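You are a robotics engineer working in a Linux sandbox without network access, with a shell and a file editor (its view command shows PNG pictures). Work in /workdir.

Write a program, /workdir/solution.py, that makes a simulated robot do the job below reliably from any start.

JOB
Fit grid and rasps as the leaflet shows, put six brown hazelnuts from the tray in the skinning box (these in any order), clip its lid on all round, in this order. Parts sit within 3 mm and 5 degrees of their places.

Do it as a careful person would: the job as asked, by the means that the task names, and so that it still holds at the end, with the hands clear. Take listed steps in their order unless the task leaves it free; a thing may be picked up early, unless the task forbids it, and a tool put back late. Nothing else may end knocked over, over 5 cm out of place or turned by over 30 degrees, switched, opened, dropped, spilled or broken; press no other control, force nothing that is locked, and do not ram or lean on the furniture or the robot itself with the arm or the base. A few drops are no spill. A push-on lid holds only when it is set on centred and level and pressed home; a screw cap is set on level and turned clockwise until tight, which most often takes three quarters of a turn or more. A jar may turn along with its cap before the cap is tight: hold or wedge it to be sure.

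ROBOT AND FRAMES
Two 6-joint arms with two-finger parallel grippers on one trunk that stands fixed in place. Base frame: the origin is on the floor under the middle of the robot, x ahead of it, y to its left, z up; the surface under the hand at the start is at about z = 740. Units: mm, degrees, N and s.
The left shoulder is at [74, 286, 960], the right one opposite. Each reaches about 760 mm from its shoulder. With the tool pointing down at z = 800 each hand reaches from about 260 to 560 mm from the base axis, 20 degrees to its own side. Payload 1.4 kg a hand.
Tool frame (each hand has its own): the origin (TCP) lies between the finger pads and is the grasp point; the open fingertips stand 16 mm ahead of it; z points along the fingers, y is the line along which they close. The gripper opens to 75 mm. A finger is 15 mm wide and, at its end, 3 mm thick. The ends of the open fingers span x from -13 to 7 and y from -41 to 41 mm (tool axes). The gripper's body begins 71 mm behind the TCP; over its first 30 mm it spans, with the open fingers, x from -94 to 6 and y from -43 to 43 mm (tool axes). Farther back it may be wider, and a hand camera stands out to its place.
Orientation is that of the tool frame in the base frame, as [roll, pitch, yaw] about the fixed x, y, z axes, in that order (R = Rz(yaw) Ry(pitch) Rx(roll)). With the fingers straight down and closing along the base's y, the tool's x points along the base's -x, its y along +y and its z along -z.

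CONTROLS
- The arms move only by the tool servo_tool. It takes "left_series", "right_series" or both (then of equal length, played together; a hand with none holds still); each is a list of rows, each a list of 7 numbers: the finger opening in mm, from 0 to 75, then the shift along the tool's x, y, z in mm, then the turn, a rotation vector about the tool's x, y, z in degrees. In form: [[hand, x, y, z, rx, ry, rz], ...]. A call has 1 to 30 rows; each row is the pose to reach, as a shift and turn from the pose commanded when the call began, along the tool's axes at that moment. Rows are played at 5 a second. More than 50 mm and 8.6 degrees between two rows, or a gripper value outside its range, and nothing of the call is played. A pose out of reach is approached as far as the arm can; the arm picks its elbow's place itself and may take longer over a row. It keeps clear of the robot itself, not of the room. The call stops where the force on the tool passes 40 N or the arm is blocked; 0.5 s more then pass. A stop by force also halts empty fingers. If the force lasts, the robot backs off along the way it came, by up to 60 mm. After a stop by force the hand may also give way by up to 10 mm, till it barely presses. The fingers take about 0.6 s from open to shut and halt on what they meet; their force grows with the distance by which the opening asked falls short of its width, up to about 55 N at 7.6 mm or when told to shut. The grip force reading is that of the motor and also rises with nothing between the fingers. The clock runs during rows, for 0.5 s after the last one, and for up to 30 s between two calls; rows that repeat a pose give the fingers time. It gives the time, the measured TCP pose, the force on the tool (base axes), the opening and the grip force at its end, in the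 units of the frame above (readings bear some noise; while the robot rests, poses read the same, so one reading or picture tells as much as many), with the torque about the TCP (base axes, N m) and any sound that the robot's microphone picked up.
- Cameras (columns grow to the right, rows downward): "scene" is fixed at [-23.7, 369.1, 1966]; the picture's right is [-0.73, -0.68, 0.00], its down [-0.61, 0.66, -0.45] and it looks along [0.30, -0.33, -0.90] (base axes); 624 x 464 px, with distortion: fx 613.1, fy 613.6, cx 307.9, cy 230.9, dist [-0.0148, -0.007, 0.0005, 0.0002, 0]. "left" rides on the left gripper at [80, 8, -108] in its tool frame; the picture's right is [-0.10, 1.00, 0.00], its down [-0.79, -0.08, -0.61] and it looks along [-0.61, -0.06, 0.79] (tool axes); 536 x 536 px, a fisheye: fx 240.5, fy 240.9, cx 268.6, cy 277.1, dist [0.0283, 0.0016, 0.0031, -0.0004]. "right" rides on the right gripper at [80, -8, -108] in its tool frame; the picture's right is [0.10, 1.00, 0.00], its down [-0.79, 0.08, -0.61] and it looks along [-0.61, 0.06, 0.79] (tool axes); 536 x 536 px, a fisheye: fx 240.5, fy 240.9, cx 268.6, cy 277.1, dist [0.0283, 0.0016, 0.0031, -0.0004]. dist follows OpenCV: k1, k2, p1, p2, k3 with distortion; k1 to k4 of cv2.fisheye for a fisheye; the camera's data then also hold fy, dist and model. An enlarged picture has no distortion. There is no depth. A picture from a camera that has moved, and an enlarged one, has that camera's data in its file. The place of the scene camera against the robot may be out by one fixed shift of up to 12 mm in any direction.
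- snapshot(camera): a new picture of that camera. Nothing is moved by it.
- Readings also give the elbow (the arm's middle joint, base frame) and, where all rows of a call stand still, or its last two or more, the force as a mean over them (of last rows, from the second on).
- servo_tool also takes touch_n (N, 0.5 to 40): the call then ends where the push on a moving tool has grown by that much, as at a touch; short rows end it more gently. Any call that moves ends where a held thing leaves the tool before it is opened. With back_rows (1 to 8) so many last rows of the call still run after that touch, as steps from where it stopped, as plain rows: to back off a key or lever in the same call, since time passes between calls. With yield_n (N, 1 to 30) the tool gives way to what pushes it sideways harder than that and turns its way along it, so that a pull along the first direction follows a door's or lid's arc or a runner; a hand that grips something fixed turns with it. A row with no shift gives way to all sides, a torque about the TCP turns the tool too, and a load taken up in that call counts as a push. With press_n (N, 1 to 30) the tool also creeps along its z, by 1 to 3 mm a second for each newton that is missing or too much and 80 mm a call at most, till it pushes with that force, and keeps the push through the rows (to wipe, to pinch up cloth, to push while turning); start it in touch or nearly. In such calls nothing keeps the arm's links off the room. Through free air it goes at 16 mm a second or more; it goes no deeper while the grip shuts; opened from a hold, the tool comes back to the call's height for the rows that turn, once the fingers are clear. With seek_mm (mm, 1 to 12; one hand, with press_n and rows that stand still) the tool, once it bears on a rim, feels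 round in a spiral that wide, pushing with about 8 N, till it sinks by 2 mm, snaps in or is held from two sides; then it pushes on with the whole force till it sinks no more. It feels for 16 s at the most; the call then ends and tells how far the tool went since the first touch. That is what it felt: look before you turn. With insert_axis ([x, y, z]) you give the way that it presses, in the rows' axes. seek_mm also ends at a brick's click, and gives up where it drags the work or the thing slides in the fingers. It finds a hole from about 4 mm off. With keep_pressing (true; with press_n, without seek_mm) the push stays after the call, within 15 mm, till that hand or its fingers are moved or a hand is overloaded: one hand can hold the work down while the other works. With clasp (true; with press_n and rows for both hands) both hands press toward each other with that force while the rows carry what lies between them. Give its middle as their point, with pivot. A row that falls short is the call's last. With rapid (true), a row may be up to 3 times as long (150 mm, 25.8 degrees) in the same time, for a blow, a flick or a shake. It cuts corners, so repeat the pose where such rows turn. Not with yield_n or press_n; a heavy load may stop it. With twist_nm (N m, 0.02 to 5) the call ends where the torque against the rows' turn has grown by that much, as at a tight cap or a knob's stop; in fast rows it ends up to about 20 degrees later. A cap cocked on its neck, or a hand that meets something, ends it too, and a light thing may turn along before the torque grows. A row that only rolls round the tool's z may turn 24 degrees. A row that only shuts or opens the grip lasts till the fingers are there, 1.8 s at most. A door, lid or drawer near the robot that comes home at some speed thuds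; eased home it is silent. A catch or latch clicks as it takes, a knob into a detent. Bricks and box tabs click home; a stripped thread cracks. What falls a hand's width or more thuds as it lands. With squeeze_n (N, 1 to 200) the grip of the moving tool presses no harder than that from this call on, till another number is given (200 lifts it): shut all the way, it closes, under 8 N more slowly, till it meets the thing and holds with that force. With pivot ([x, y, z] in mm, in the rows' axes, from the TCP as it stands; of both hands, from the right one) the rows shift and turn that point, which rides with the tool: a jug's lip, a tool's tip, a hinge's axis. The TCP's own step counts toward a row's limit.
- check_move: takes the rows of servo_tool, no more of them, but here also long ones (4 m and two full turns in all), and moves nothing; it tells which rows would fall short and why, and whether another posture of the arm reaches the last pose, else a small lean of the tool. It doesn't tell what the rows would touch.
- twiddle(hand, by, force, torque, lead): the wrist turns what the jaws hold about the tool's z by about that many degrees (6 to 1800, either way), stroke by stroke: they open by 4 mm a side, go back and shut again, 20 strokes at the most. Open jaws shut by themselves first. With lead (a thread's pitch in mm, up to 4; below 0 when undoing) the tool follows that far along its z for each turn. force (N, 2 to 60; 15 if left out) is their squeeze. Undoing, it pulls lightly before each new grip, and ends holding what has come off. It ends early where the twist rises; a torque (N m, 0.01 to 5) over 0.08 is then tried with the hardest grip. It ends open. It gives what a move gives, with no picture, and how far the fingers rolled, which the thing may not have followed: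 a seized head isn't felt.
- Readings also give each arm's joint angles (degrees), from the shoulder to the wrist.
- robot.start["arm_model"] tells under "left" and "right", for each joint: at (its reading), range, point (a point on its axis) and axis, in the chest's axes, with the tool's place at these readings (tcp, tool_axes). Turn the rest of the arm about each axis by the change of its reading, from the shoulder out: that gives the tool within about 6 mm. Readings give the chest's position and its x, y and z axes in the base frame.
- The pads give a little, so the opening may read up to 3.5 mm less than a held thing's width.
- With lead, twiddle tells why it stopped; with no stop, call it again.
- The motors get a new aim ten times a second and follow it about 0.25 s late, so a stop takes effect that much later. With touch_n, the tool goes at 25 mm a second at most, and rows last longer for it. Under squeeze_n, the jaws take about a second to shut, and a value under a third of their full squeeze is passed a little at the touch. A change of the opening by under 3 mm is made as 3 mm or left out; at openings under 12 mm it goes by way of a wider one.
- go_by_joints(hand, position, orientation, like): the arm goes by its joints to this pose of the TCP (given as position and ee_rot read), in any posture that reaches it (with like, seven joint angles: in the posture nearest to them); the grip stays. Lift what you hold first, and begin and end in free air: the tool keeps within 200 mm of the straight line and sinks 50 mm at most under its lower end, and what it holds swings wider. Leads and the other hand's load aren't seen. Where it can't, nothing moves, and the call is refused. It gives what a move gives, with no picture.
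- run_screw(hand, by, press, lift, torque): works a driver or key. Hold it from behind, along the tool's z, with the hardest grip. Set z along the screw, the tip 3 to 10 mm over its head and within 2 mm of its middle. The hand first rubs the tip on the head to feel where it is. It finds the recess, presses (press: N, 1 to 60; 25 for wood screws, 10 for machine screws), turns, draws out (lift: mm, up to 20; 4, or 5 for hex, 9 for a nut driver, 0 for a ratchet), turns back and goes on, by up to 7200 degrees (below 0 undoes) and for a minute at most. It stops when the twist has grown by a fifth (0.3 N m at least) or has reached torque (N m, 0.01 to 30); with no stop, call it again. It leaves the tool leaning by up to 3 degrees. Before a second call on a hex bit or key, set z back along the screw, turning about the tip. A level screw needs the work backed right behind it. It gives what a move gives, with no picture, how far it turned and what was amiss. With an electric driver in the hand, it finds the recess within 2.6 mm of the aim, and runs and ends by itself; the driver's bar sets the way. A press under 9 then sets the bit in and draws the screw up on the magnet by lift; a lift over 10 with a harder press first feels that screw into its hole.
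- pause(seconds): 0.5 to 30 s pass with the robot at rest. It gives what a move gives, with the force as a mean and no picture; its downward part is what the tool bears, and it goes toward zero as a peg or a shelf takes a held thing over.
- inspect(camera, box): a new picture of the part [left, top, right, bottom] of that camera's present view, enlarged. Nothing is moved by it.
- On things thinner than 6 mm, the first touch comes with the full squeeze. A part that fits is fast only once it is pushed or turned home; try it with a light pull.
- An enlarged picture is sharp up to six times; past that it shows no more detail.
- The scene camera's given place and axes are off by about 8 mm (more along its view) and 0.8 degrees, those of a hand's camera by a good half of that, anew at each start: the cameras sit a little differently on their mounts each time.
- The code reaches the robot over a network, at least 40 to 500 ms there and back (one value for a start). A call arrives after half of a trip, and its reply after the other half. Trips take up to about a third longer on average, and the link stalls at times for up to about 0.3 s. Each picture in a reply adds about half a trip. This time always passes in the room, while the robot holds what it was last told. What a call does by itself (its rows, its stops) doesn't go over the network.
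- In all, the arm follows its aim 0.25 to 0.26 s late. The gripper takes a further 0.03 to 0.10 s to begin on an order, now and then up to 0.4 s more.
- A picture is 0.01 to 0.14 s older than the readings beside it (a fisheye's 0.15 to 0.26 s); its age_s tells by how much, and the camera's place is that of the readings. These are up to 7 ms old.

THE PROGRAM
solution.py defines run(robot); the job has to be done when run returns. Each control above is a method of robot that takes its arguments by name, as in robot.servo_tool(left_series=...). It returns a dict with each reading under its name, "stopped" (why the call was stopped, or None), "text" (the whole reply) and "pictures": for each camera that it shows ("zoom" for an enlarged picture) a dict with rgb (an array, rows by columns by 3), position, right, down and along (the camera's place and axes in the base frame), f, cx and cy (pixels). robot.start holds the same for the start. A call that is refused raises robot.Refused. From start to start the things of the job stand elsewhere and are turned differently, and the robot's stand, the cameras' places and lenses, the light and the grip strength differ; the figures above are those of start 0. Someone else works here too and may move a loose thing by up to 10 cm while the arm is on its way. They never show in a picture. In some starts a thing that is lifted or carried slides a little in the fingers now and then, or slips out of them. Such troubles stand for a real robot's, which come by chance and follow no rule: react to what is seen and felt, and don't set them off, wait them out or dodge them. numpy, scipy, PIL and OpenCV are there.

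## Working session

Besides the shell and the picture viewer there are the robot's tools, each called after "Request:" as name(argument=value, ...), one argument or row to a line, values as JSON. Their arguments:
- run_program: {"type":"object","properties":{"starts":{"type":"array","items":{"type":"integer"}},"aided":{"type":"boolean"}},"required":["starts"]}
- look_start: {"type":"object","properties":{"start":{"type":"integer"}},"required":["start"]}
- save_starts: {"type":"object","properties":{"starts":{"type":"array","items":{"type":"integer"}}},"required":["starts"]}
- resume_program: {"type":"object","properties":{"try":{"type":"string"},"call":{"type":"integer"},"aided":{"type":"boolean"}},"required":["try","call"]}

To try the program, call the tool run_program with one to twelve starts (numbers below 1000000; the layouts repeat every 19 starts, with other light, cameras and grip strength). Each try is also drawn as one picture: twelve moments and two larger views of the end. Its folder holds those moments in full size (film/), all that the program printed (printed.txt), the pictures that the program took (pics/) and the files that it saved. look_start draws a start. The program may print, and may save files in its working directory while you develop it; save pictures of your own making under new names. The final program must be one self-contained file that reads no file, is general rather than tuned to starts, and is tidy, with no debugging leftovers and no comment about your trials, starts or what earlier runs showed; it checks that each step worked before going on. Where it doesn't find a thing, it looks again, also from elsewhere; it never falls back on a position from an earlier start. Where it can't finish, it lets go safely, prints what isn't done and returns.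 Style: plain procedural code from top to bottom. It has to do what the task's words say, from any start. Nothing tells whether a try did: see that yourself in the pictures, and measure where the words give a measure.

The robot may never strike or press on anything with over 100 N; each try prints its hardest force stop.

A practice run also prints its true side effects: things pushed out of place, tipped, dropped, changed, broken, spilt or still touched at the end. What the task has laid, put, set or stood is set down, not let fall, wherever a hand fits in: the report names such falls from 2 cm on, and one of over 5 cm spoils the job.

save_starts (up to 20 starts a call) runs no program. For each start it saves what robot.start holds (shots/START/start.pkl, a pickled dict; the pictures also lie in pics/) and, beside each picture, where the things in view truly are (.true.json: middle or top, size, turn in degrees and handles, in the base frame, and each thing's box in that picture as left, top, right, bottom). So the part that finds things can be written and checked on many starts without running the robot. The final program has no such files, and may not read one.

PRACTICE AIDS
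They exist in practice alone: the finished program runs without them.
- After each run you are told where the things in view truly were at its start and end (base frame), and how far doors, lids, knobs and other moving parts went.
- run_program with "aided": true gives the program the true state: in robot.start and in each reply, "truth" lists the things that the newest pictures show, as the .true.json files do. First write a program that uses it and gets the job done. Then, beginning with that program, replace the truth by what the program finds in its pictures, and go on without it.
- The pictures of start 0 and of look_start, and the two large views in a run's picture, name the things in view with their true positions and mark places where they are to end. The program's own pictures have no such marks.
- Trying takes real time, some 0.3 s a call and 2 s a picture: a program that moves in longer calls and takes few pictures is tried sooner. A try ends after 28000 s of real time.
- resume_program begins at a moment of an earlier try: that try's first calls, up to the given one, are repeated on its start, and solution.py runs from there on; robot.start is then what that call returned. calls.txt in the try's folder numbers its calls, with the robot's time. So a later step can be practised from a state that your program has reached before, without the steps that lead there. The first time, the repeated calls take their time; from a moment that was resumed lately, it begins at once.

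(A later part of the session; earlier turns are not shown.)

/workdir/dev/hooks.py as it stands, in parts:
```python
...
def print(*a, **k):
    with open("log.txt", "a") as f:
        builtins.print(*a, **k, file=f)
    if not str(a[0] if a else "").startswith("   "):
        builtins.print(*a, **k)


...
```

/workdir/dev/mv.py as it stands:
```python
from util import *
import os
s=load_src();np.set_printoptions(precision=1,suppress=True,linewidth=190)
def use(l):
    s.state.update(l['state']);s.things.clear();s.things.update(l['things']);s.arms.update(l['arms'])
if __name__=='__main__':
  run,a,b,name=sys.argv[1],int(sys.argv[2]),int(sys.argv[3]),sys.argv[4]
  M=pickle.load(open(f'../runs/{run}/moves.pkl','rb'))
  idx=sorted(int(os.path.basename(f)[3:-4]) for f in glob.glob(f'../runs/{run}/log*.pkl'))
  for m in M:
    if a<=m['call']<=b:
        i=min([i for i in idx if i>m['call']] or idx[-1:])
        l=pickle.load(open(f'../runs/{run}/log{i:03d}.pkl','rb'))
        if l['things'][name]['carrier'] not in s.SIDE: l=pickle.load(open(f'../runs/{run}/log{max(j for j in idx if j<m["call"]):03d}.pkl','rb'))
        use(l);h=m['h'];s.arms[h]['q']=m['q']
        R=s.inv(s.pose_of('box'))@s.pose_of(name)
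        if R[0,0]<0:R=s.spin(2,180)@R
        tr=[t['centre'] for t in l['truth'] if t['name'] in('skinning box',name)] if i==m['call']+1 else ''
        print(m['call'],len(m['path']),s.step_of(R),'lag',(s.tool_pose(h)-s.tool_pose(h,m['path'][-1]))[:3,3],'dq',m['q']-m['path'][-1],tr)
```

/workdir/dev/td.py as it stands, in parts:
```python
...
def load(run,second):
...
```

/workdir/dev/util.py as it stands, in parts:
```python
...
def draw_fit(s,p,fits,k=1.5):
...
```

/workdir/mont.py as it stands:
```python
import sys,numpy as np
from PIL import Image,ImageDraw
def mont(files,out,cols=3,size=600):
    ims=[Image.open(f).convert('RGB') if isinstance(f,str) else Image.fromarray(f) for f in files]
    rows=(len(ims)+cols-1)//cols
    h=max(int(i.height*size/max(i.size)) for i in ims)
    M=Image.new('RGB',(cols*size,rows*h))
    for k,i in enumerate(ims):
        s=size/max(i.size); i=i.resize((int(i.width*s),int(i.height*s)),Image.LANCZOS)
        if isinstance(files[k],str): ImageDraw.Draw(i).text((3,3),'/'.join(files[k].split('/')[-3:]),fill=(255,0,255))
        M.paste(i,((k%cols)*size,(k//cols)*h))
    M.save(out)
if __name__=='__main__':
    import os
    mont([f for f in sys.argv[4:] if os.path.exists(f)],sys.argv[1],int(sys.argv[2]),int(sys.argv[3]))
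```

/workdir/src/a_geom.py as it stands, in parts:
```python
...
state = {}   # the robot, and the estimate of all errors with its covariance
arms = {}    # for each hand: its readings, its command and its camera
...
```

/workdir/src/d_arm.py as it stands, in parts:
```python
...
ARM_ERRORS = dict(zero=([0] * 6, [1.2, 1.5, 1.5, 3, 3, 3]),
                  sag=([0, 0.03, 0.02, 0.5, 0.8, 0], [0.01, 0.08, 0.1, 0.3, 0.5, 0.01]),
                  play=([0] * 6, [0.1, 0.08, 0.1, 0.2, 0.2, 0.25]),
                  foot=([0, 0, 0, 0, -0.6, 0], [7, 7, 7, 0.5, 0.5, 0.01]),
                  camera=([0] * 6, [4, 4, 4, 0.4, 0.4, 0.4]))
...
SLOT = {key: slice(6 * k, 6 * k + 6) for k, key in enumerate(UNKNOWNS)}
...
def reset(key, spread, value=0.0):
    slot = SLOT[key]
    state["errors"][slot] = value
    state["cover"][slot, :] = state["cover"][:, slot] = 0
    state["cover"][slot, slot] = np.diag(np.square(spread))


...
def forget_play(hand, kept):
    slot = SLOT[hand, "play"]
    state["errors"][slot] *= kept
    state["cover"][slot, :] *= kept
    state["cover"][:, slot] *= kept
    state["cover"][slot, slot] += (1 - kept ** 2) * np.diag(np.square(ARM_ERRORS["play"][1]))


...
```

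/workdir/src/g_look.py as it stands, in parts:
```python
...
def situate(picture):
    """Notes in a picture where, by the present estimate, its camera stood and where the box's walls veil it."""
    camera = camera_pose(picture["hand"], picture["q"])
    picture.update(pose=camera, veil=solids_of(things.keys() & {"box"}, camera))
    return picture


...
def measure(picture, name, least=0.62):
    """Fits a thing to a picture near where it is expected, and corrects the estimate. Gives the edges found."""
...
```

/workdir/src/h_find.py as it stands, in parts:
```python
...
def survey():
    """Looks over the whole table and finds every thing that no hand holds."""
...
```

View /workdir/v/a.png

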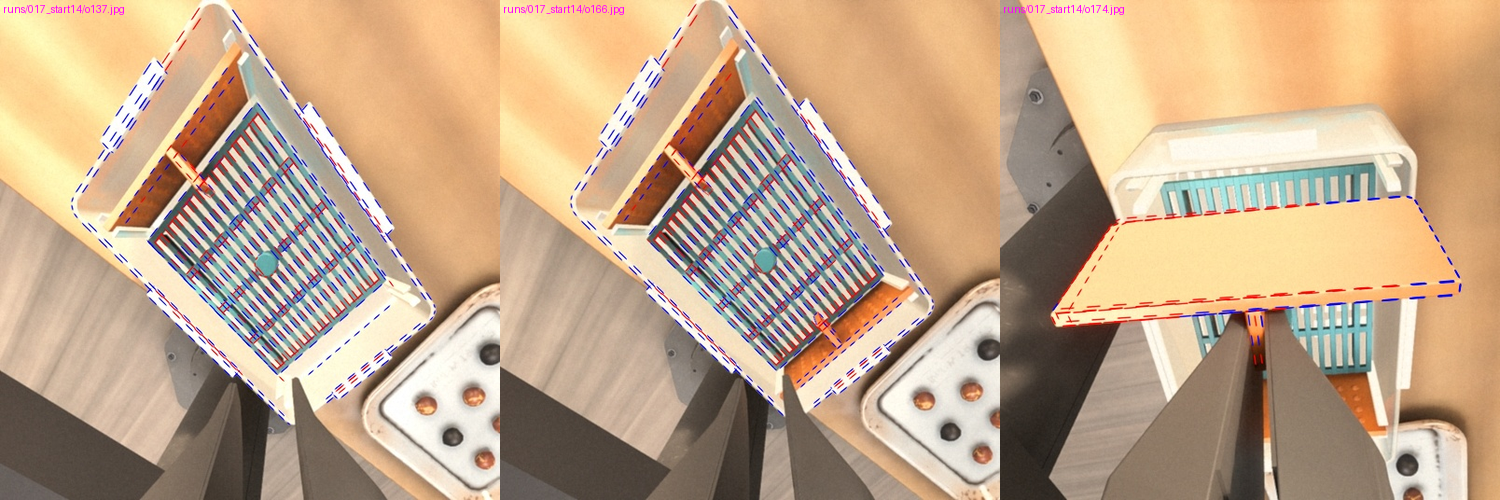

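```bash
cd /workdir/dev && cat > col.py <<'E'
from mv import *
def at(run,n,pts):
    l=pickle.load(open(f'../runs/{run}/log{n:03d}.pkl','rb'));im=cv2.blur(l['pic']['rgb'],(3,3))
    print(n,*[f"{k}{tuple(int(c) for c in im[int(y*536/500),int(x*536/500)])}" for k,(x,y) in pts.items()])
at('017_start14',174,dict(faceL=(120,270),faceM=(250,250),faceR=(400,240),top=(180,315),topR=(380,295),table=(300,50),table2=(120,60),wall=(140,200),other=(320,390)))
at('017_start14',137,dict(top=(200,90),top2=(140,170),face=(215,115),table=(60,100),table2=(400,100),behindwall=(170,90)))
E
python3 col.py; cd ..; grep -n '>>\|!!' runs/017_start14/log.txt | cut -c1-130 | sed -n '19,40p'
```

```text
174 faceL(254, 223, 159) faceM(254, 227, 161) faceR(255, 207, 142) top(253, 216, 158) topR(254, 185, 114) table(248, 182, 120) table2(254, 236, 181) wall(255, 249, 226) other(140, 120, 102)
137 top(246, 226, 172) top2(215, 186, 154) face(172, 86, 40) table(254, 219, 151) table2(234, 179, 127) behindwall(200, 172, 145)
479:   >> 229 slide_box
491:   !! 241 RuntimeError("the first rasp isn't seen in the fingers") ['fit_part', 'lower_into_box', 'watch']
494:   >> 242 put_down left first rasp
503:   >> 254 survey
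588:   >> 274 fit_part first rasp
589:   >> 274 slide_box
594:   !! 280 RuntimeError('the first rasp was missed') ['fit_part', 'fetch', 'take', 'require']
599:   >> 285 survey
684:   >> 305 fit_part first rasp
685:   >> 305 slide_box
694:   >> 315 put_down left first rasp
702:   >> 324 slide_box
711:   >> 334 put_down left first rasp
718:   >> 342 slide_box
725:   !! 350 RuntimeError('the first rasp was missed') ['fit_part', 'fetch', 'take', 'require']
730:   >> 355 survey
815:   >> 377 fit_part first rasp
816:   >> 377 slide_box
821:   !! 381 RuntimeError("the first rasp isn't where it was") ['fit_part', 'fetch', 'take', 'require']
826:   >> 386 survey
911:   >> 408 fit_part first rasp
912:   >> 408 slide_box
```

```bash
cd /workdir && sed -n '494,502p;588,594p;684,725p;815,821p' runs/017_start14/log.txt | cut -c1-100; grep found runs/017_start14/log.txt | sed -n '5,8p' | grep -o 'first rasp [^;]*'; rm -f v/*; python3 mont.py v/a.png 4 380 runs/017_start14/o{276,278,310,315,328,345,347,381}.jpg
```

```text
   >> 242 put_down left first rasp
   > 245 l miss -0.4 -0.2 -1.3 gap 3.1 [142.  -43.5  14. ]
   > 246 l miss -0.3 -0.6 -1.0 gap 3.1 [142.  -43.5   8.2]
   > 247 l miss -0.1 -0.5 -0.3 gap 3.1 [141.6 -43.7   3. ]
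   > 248 l miss -0.2 -0.1 2.0 gap 3.1 [142.3 -43.5  -0.7]
   > 249 l miss -0.1 -0.4 7.5 gap 3.1 [142.  -43.6  -1.2]
   > 250 l miss 0.1 -0.1 0.6 gap 3.1 [141.8 -43.8  -0.6]
   > 252 l miss 0.6 -0.2 -0.2 gap 23.1
   > 253 r miss -0.0 0.1 0.4 gap 75.1
   >> 274 fit_part first rasp
   >> 274 slide_box
   276 l first rasp: ok 0.86/42 s3 1.5 -0.5 -2.0 -0.3 -0.7 -0.1
   > 277 l miss -1.2 0.1 -0.8 gap 25.8
   278 l first rasp: ok 0.95/42 s2 0.2 -0.3 -0.5 -0.2 -0.3 0.1
   > 279 l miss -0.2 0.8 1.0 gap 25.8
   !! 280 RuntimeError('the first rasp was missed') ['fit_part', 'fetch', 'take', 'require']
   >> 305 fit_part first rasp
   >> 305 slide_box
   307 l first rasp: ok 0.98/49 s8 1.0 -2.3 -0.1 0.1 0.1 -0.5
   > 308 l miss -0.2 -2.4 0.2 gap 67.0
   309 l first rasp: ok 1.00/49 s1 -0.1 -0.4 -0.2 0.1 0.2 -0.0
   > 310 l miss -2.7 0.5 7.4 gap 67.0
   > 311 l miss -2.7 0.4 7.5 gap 67.0
   > 312 l miss -2.7 0.4 7.5 gap 67.0
   > 314 l miss -1.0 0.3 -0.8 gap 53.7 [130.5 -39.2  44.8]
   315 l first rasp: ok 0.83/35 s28 1.7 -6.4 2.1 -3.0 0.1 2.0
   >> 315 put_down left first rasp
   > 317 l miss -1.1 0.9 -1.0 gap 50.0 [  -5.3 -187.3   16.1]
   > 318 l miss -0.8 -0.5 -1.1 gap 49.6 [  -6.6 -187.7    9.9]
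   > 319 l miss -1.1 1.2 -1.4 gap 49.6 [  -4.9 -187.4    3.7]
   > 320 l miss 1.9 -1.0 2.5 gap 49.6 [  -6.9 -190.9    1.8]
   > 321 l miss 3.6 -0.8 7.7 gap 49.6 [  -6.5 -192.8    1. ]
   > 322 l miss -0.4 0.2 1.0 gap 49.6 [  -6.3 -192.3    2. ]
   > 324 l miss -0.1 0.9 -1.2 gap 69.7
   >> 324 slide_box
   326 l first rasp: ok 1.00/50 s22 -1.0 3.8 -5.3 3.3 1.1 -1.1
   > 327 l miss -0.3 -0.6 -0.5 gap 66.6
   328 l first rasp: ok 1.00/50 s4 0.3 1.7 0.4 0.0 0.2 0.2
   > 329 l miss 1.3 -1.4 5.0 gap 66.6
   > 330 l miss 1.0 -1.3 4.8 gap 66.6
   > 331 l miss 0.9 -1.2 4.7 gap 66.6
   > 333 l miss -0.3 0.6 -2.0 gap 53.0 [  -5.3 -193.2   47. ]
   334 l first rasp: ok 1.00/41 s1 0.6 1.4 -0.5 0.6 0.2 0.1
   >> 334 put_down left first rasp
   > 336 l miss -1.7 0.4 -2.6 gap 53.0 [  61.7 -143.3   14.9]
   > 337 l miss 1.2 -0.8 0.8 gap 53.0 [  60.7 -146.3   12.4]
   > 338 l miss -0.3 -0.4 0.6 gap 53.0 [  61.  -144.8    6.2]
   > 339 l miss -0.5 0.6 3.4 gap 53.0 [  62.  -144.5    2.9]
   > 340 l miss 0.1 0.1 0.5 gap 52.7 [  62.1 -144.5    3.4]
   > 342 l miss -0.5 -0.4 -0.4 gap 72.8
   >> 342 slide_box
   344 l first rasp: ok 1.00/51 s18 -1.9 0.1 -7.1 0.5 1.6 0.5
   > 345 l miss -0.8 -0.3 -0.7 gap 66.6
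   346 l first rasp: ok 1.00/51 s3 -0.2 1.1 -1.5 -0.1 0.3 0.1
   > 347 l miss -0.9 -0.0 4.2 gap 67.0
   > 348 l miss -1.4 -0.2 4.1 gap 66.6
   > 349 l miss -1.5 -0.0 3.8 gap 67.0
   !! 350 RuntimeError('the first rasp was missed') ['fit_part', 'fetch', 'take', 'require']
   >> 377 fit_part first rasp
   >> 377 slide_box
   379 l first rasp: ok 1.00/27 s0 0.2 -0.1 -0.3 -0.0 0.0 -0.0
   > 380 l miss 1.1 -1.3 -0.5 gap 25.8
   381 l first rasp: NO 0.00/0 s-1 0.0 0.0 0.0 0.0 0.0 -0.0
   381 l first rasp: NO 0.00/0 s-1 0.0 0.0 0.0 0.0 0.0 -0.0
   !! 381 RuntimeError("the first rasp isn't where it was") ['fit_part', 'fetch', 'take', 'require']
first rasp [ 380.  256.  741.  -68.  -21. -133.]
first rasp [380. 256. 741. -16.  54.  30.]
first rasp [534. 179. 743.   8. -90.   8.]
first rasp [535. 179. 744.   8. -90.   8.]
```

```bash
cd /workdir && python3 mont.py v/a.png 3 440 runs/017_start14/o{278,309,315,346,379,381}.jpg; grep -n '^ *\(280\|350\)' runs/017_start14/calls.txt | cut -c1-200; python3 - <<'E'
import pickle
for m in pickle.load(open('/workdir/runs/017_start14/moves.pkl','rb')):
    if m['call'] in(280,313,332,350):print(m['call'],m['gap'])
E
```

```text
280:280 648.3 s servo_tool
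350:350 791.7 s servo_tool
280 0.0
313 53.7
332 53.0
350 3.1
```

View /workdir/v/a.png

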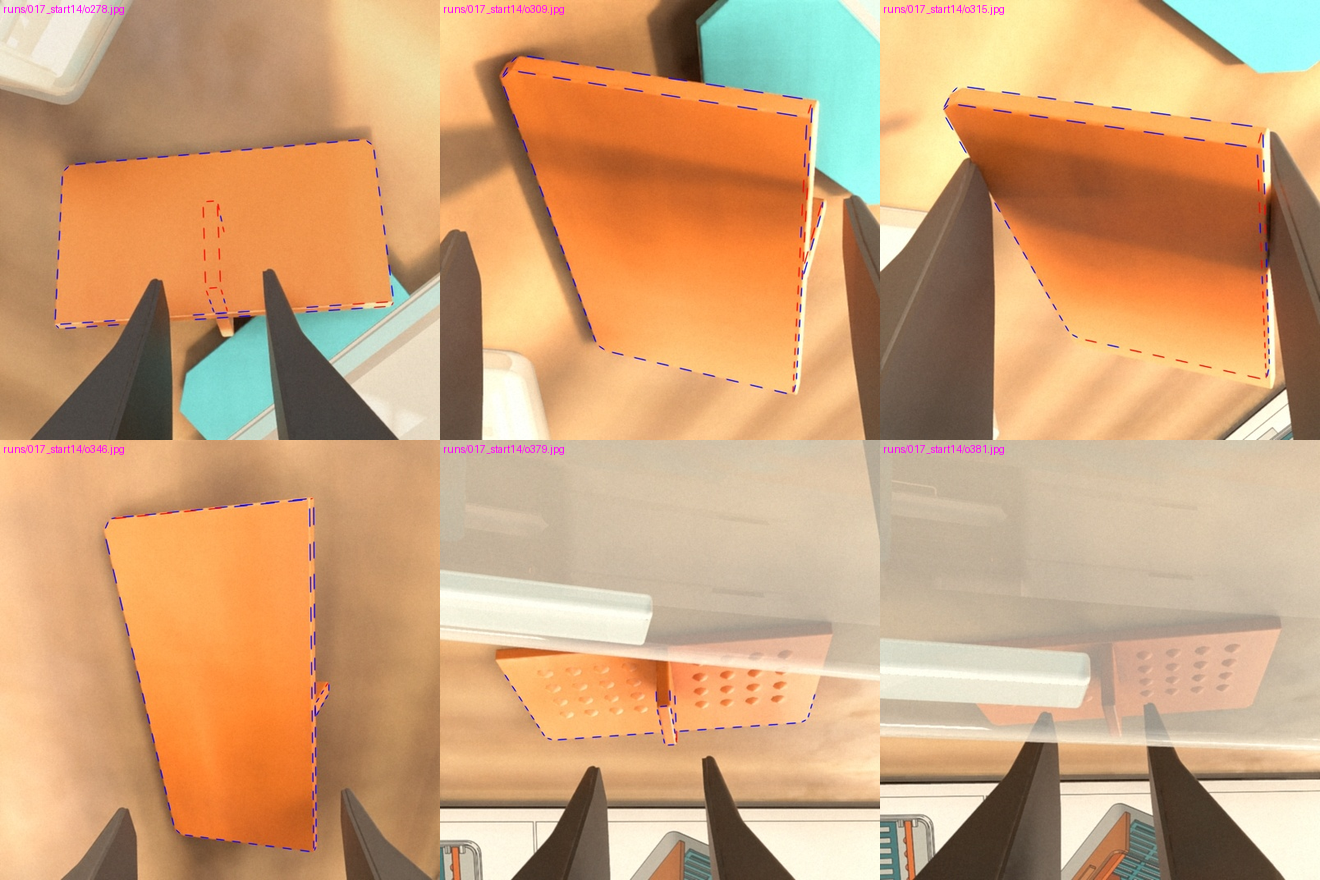

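```bash
cd /workdir && grep -A10 '>> .* calibrate' runs/017_start10/log.txt | cut -c1-80 | sed -n '1,10p;13,22p;49,58p'; grep -B3 '!!.*nut' runs/017_start{6,10}/log.txt -h | cut -c1-150
```

```text
   >> 20 calibrate
   23 l grid: ok 1.00/229 s3 -0.6 -2.0 1.6 -0.3 -0.0 -0.0
   25 l box: ok 0.88/253 s13 -0.8 -0.3 3.2 -0.2 -0.1 0.2
   27 l box: ok 0.90/254 s13 1.2 -2.3 2.8 -0.2 0.3 0.4
   29 l grid: ok 1.00/238 s2 -1.3 -1.5 0.7 -0.3 0.1 -0.2
   34 r grid: NO 0.98/196 s49 -0.0 0.0 0.0 0.0 0.0 -0.0
   36 r box: NO 0.79/228 s89 -0.0 0.0 0.0 0.0 -0.0 -0.0
   38 r box: ok 0.74/197 s23 -4.2 -1.3 3.3 -0.8 1.3 -0.3
   40 r grid: NO 0.99/199 s66 0.0 0.0 0.0 -0.0 0.0 0.0
   !! 41 RuntimeError("the right camera doesn't find the things from close by") 
   >> 61 calibrate
   64 l grid: ok 1.00/232 s3 0.2 -2.2 1.0 -0.3 0.0 0.1
   66 l box: ok 0.88/250 s8 0.5 -0.2 1.7 -0.1 -0.2 0.2
   68 l box: ok 0.91/256 s12 2.6 -2.2 1.4 -0.2 0.1 0.4
   70 l grid: ok 1.00/238 s1 -1.1 -1.4 0.6 -0.2 0.1 -0.1
   75 r grid: NO 0.99/197 s81 0.0 -0.0 0.0 0.0 0.0 0.0
   77 r box: NO 0.82/232 s61 0.0 0.0 0.0 0.0 -0.0 -0.0
   79 r box: ok 0.74/196 s22 -1.4 -0.0 0.7 -0.2 -0.1 0.9
   81 r grid: NO 1.00/200 s50 0.0 0.0 0.0 0.0 -0.0 -0.0
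   !! 82 RuntimeError("the right camera doesn't find the things from close by") 
   >> 184 calibrate
   187 l grid: ok 1.00/228 s1 -0.4 -1.5 0.4 -0.2 0.0 -0.1
   189 l box: ok 0.86/243 s5 -0.5 0.1 1.1 -0.0 -0.0 0.2
   191 l box: ok 0.90/255 s6 1.7 -1.7 0.9 -0.1 0.1 0.4
   193 l grid: ok 0.99/237 s2 -1.8 -1.4 0.5 -0.2 0.2 -0.1
   198 r grid: ok 0.97/194 s21 -0.6 1.0 1.8 -0.1 -0.3 0.4
   200 r box: NO 0.81/230 s74 0.0 0.0 0.0 0.0 -0.0 -0.0
   202 r box: ok 0.79/212 s10 0.1 -0.8 1.2 -0.2 -0.2 0.5
   204 r grid: ok 0.98/197 s4 2.1 -0.5 1.6 -0.1 -0.4 0.2
   >> 205 survey
   > 166 r miss 0.3 0.1 -0.3 gap 14.6 [-0.8 26.9 24.1]
   > 167 r miss 0.2 0.0 0.1 gap 14.6
   > 169 r miss 0.3 -0.8 -0.3 gap 19.8
   !! 171 RuntimeError("the nut isn't where it was") ['fill_box', 'take_nut', 'take', 'require']
--
   > 221 r miss 0.1 1.8 10.7 gap 15.2 [ 1.2 27.5 34.9]
   > 222 r miss 0.2 0.1 0.9 gap 15.2
   > 224 r miss 0.3 0.9 -1.0 gap 20.1
   !! 224 RuntimeError('no hand can get at the nut') ['fill_box', 'take_nut', 'take', 'require']
--
   > 363 r miss 1.7 1.2 5.8 gap 15.2 [-2.3 26.9 32.2]
   > 364 r miss -0.4 -0.3 0.3 gap 15.2
   > 366 r miss 0.3 -0.0 1.9 gap 20.1
   !! 368 RuntimeError("the nut isn't where it was") ['fill_box', 'take_nut', 'take', 'require']
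```

```bash
cd /workdir/dev && cat > tc.py <<'E'
from mv import *
R=s.refine;F=[]
def refine(*a,**k):
    f=R(*a,**k);F.append(f);return f
s.refine=refine
def pic(l):
    s.arms.update(l['arms']);return dict(l['pic'],float=l['pic']['rgb'].astype(np.float32))
for run in sys.argv[1:]:
    L=[pickle.load(open(f'../runs/{run}/log{n:03d}.pkl','rb')) for n in (23,25,27,29,34,36,38,40)]
    use(L[0]);print(run);ims=[]
    for h in s.SIDE:
        for kind,(v,sp) in s.ARM_ERRORS.items():
            if kind!='camera':s.reset((h,kind),sp,s.state['errors'][s.SLOT[h,kind]])
    for l,n in zip(L,['grid','box','box','grid']*2):
        p=pic(l);F.clear();s.forget_play(p['hand'],0);c=s.measure(s.situate(p),n);f=max(F,key=lambda f:f['share'])
        print(' ',p['hand'][0],n,'%.2f s%.0f'%(f['share'],f.get('surprise',-1)),end='');ims.append(draw_fit(s,p,[f],1))
    print()
    for h in s.SIDE:print('  ',h,*[f"{k} {s.state['errors'][s.SLOT[h,k]].round(1)}" for k in ('zero','sag','foot','camera')])
mont(ims[4:7],'../v/a.png',3,480)
E
python3 tc.py 017_start0 017_start6 017_start14 017_start10; cd ..; rm -f v/b.png; python3 mont.py v/b.png 3 480 runs/017_start6/o171.jpg runs/017_start6/o219.jpg runs/017_start10/o368.jpg
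```

```text
017_start0
  l grid 1.00 s0  l box 0.85 s6  l box 0.84 s2  l grid 1.00 s1  r grid 1.00 s0  r box 0.87 s2  r box 0.86 s5  r grid 1.00 s4
   left zero [-1.2 -0.4  0.4  0.  -0.3 -0.9] sag [0.  0.1 0.1 0.7 0.7 0. ] foot [-1.2  7.9 -0.9 -0.3 -0.6 -0. ] camera [-2.3 -0.4  7.1  0.2  0.   0.3]
   right zero [-0.3  0.  -0.1  3.7 -0.  -1.3] sag [0.  0.  0.  0.6 0.9 0. ] foot [ 2.4  1.  -0.6 -0.1 -0.7 -0. ] camera [ 1.1 -1.9 -1.2  0.4  0.2 -0.3]Traceback (most recent call last):
  File "/workdir/dev/tc.py", line 9, in <module>
    L=[pickle.load(open(f'../runs/{run}/log{n:03d}.pkl','rb')) for n in (23,25,27,29,34,36,38,40)]
                   ~~~~^^^^^^^^^^^^^^^^^^^^^^^^^^^^^^^^^^^^^^
FileNotFoundError: [Errno 2] No such file or directory: '../runs/017_start6/log023.pkl'
```

View /workdir/v/b.png

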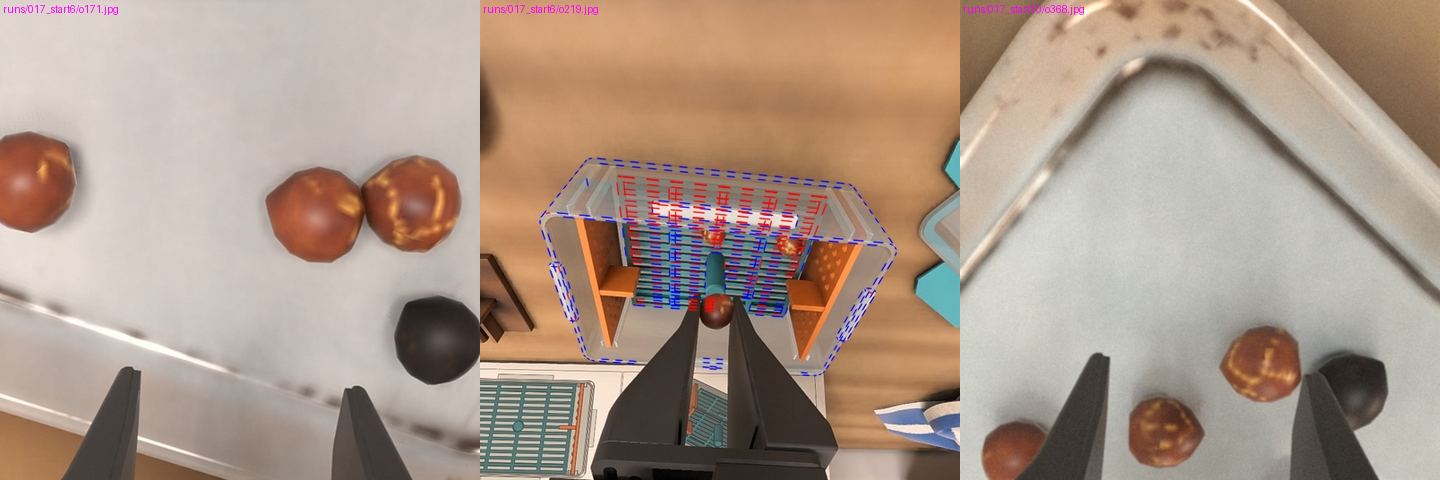

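```bash
cd /workdir/dev && python3 tc.py 017_start14 017_start10; cd ..; for r in 0 6 10 14; do python3 - <<E
import re,numpy as np
t=open('runs/017_start$r/log.txt').read();t=t[t.index('fit_part'):]
t=re.sub(r'>> \d+ survey.*?found','',t,flags=re.S)
o=[]
for h in 'lr':
  for n in('box','grid','rasp','lid','tray'):
    v=[int(x) for x in re.findall(rf' {h} (?:\w+ )?{n}: \w+ \S+ s(\d+)',t)]
    if v:o.append(f'{h}{n} {len(v)}:{np.median(v):.0f}/{max(v)}')
print($r,*o,'NO',len(re.findall(': NO',t)))
E
done
```

```text
017_start14
  l grid 0.95 s0  l box 0.85 s1  l box 0.85 s4  l grid 0.80 s1  r grid 0.95 s1  r box 0.83 s1  r box 0.81 s9  r grid 0.94 s3
   left zero [ 0.8 -0.2  0.2  1.4 -1.4 -2.3] sag [0.  0.  0.  0.5 0.7 0. ] foot [ 5.9  3.  -0.5  0.1 -0.9  0. ] camera [ 4.9 -1.  -1.6 -0.3  0.2 -0.5]
   right zero [ 0.4  0.4 -0.7 -2.3 -0.3 -0.8] sag [ 0.   0.1 -0.   0.3  0.8  0. ] foot [-11.2   0.4   0.1  -0.1  -1.2   0. ] camera [ 0.6  0.7 -5.9 -0.5 -0.2 -0.2]
017_start10
  l grid 1.00 s0  l box 0.87 s2  l box 0.90 s9  l grid 1.00 s1  r grid 0.98 s4  r box 0.80 s5  r box 0.88 s1  r grid 0.99 s2
   left zero [-0.6  0.5 -0.1 -1.   0.8 -1.8] sag [0.  0.1 0.  0.6 0.8 0. ] foot [-3.2 13.1  1.6 -0.3 -1.  -0. ] camera [ 3.5  3.9 -2.2 -0.2  0.6 -0.2]
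   right zero [-0.3  0.2  0.   3.5  0.2 -5.7] sag [ 0.  -0.   0.   0.4  0.9  0. ] foot [13.1  5.5 -4.   0.2 -0.3 -0. ] camera [-2.5 -1.8  6.   0.5  0.  -0. ]
0 lbox 5:7/11 lgrid 4:0/1 lrasp 5:1/3 llid 15:1/6 rbox 25:2/28 rgrid 18:0/17 rrasp 18:0/2 rlid 4:2/13 rtray 2:1/1 NO 8
6 lbox 3:4/4 llid 10:0/4 rbox 39:1/10 rgrid 20:0/8 rrasp 34:0/26 rlid 12:3/22 rtray 4:1/2 NO 4
10 lbox 33:3/26 lgrid 19:1/13 lrasp 39:0/41 llid 17:3/19 rbox 18:3/26 rgrid 6:5/7 rrasp 18:2/21 rlid 2:22/30 rtray 3:5/5 NO 9
14 lbox 16:3/22 lgrid 15:1/34 lrasp 34:1/28 rbox 6:2/10 rrasp 9:2/6 NO 26
```

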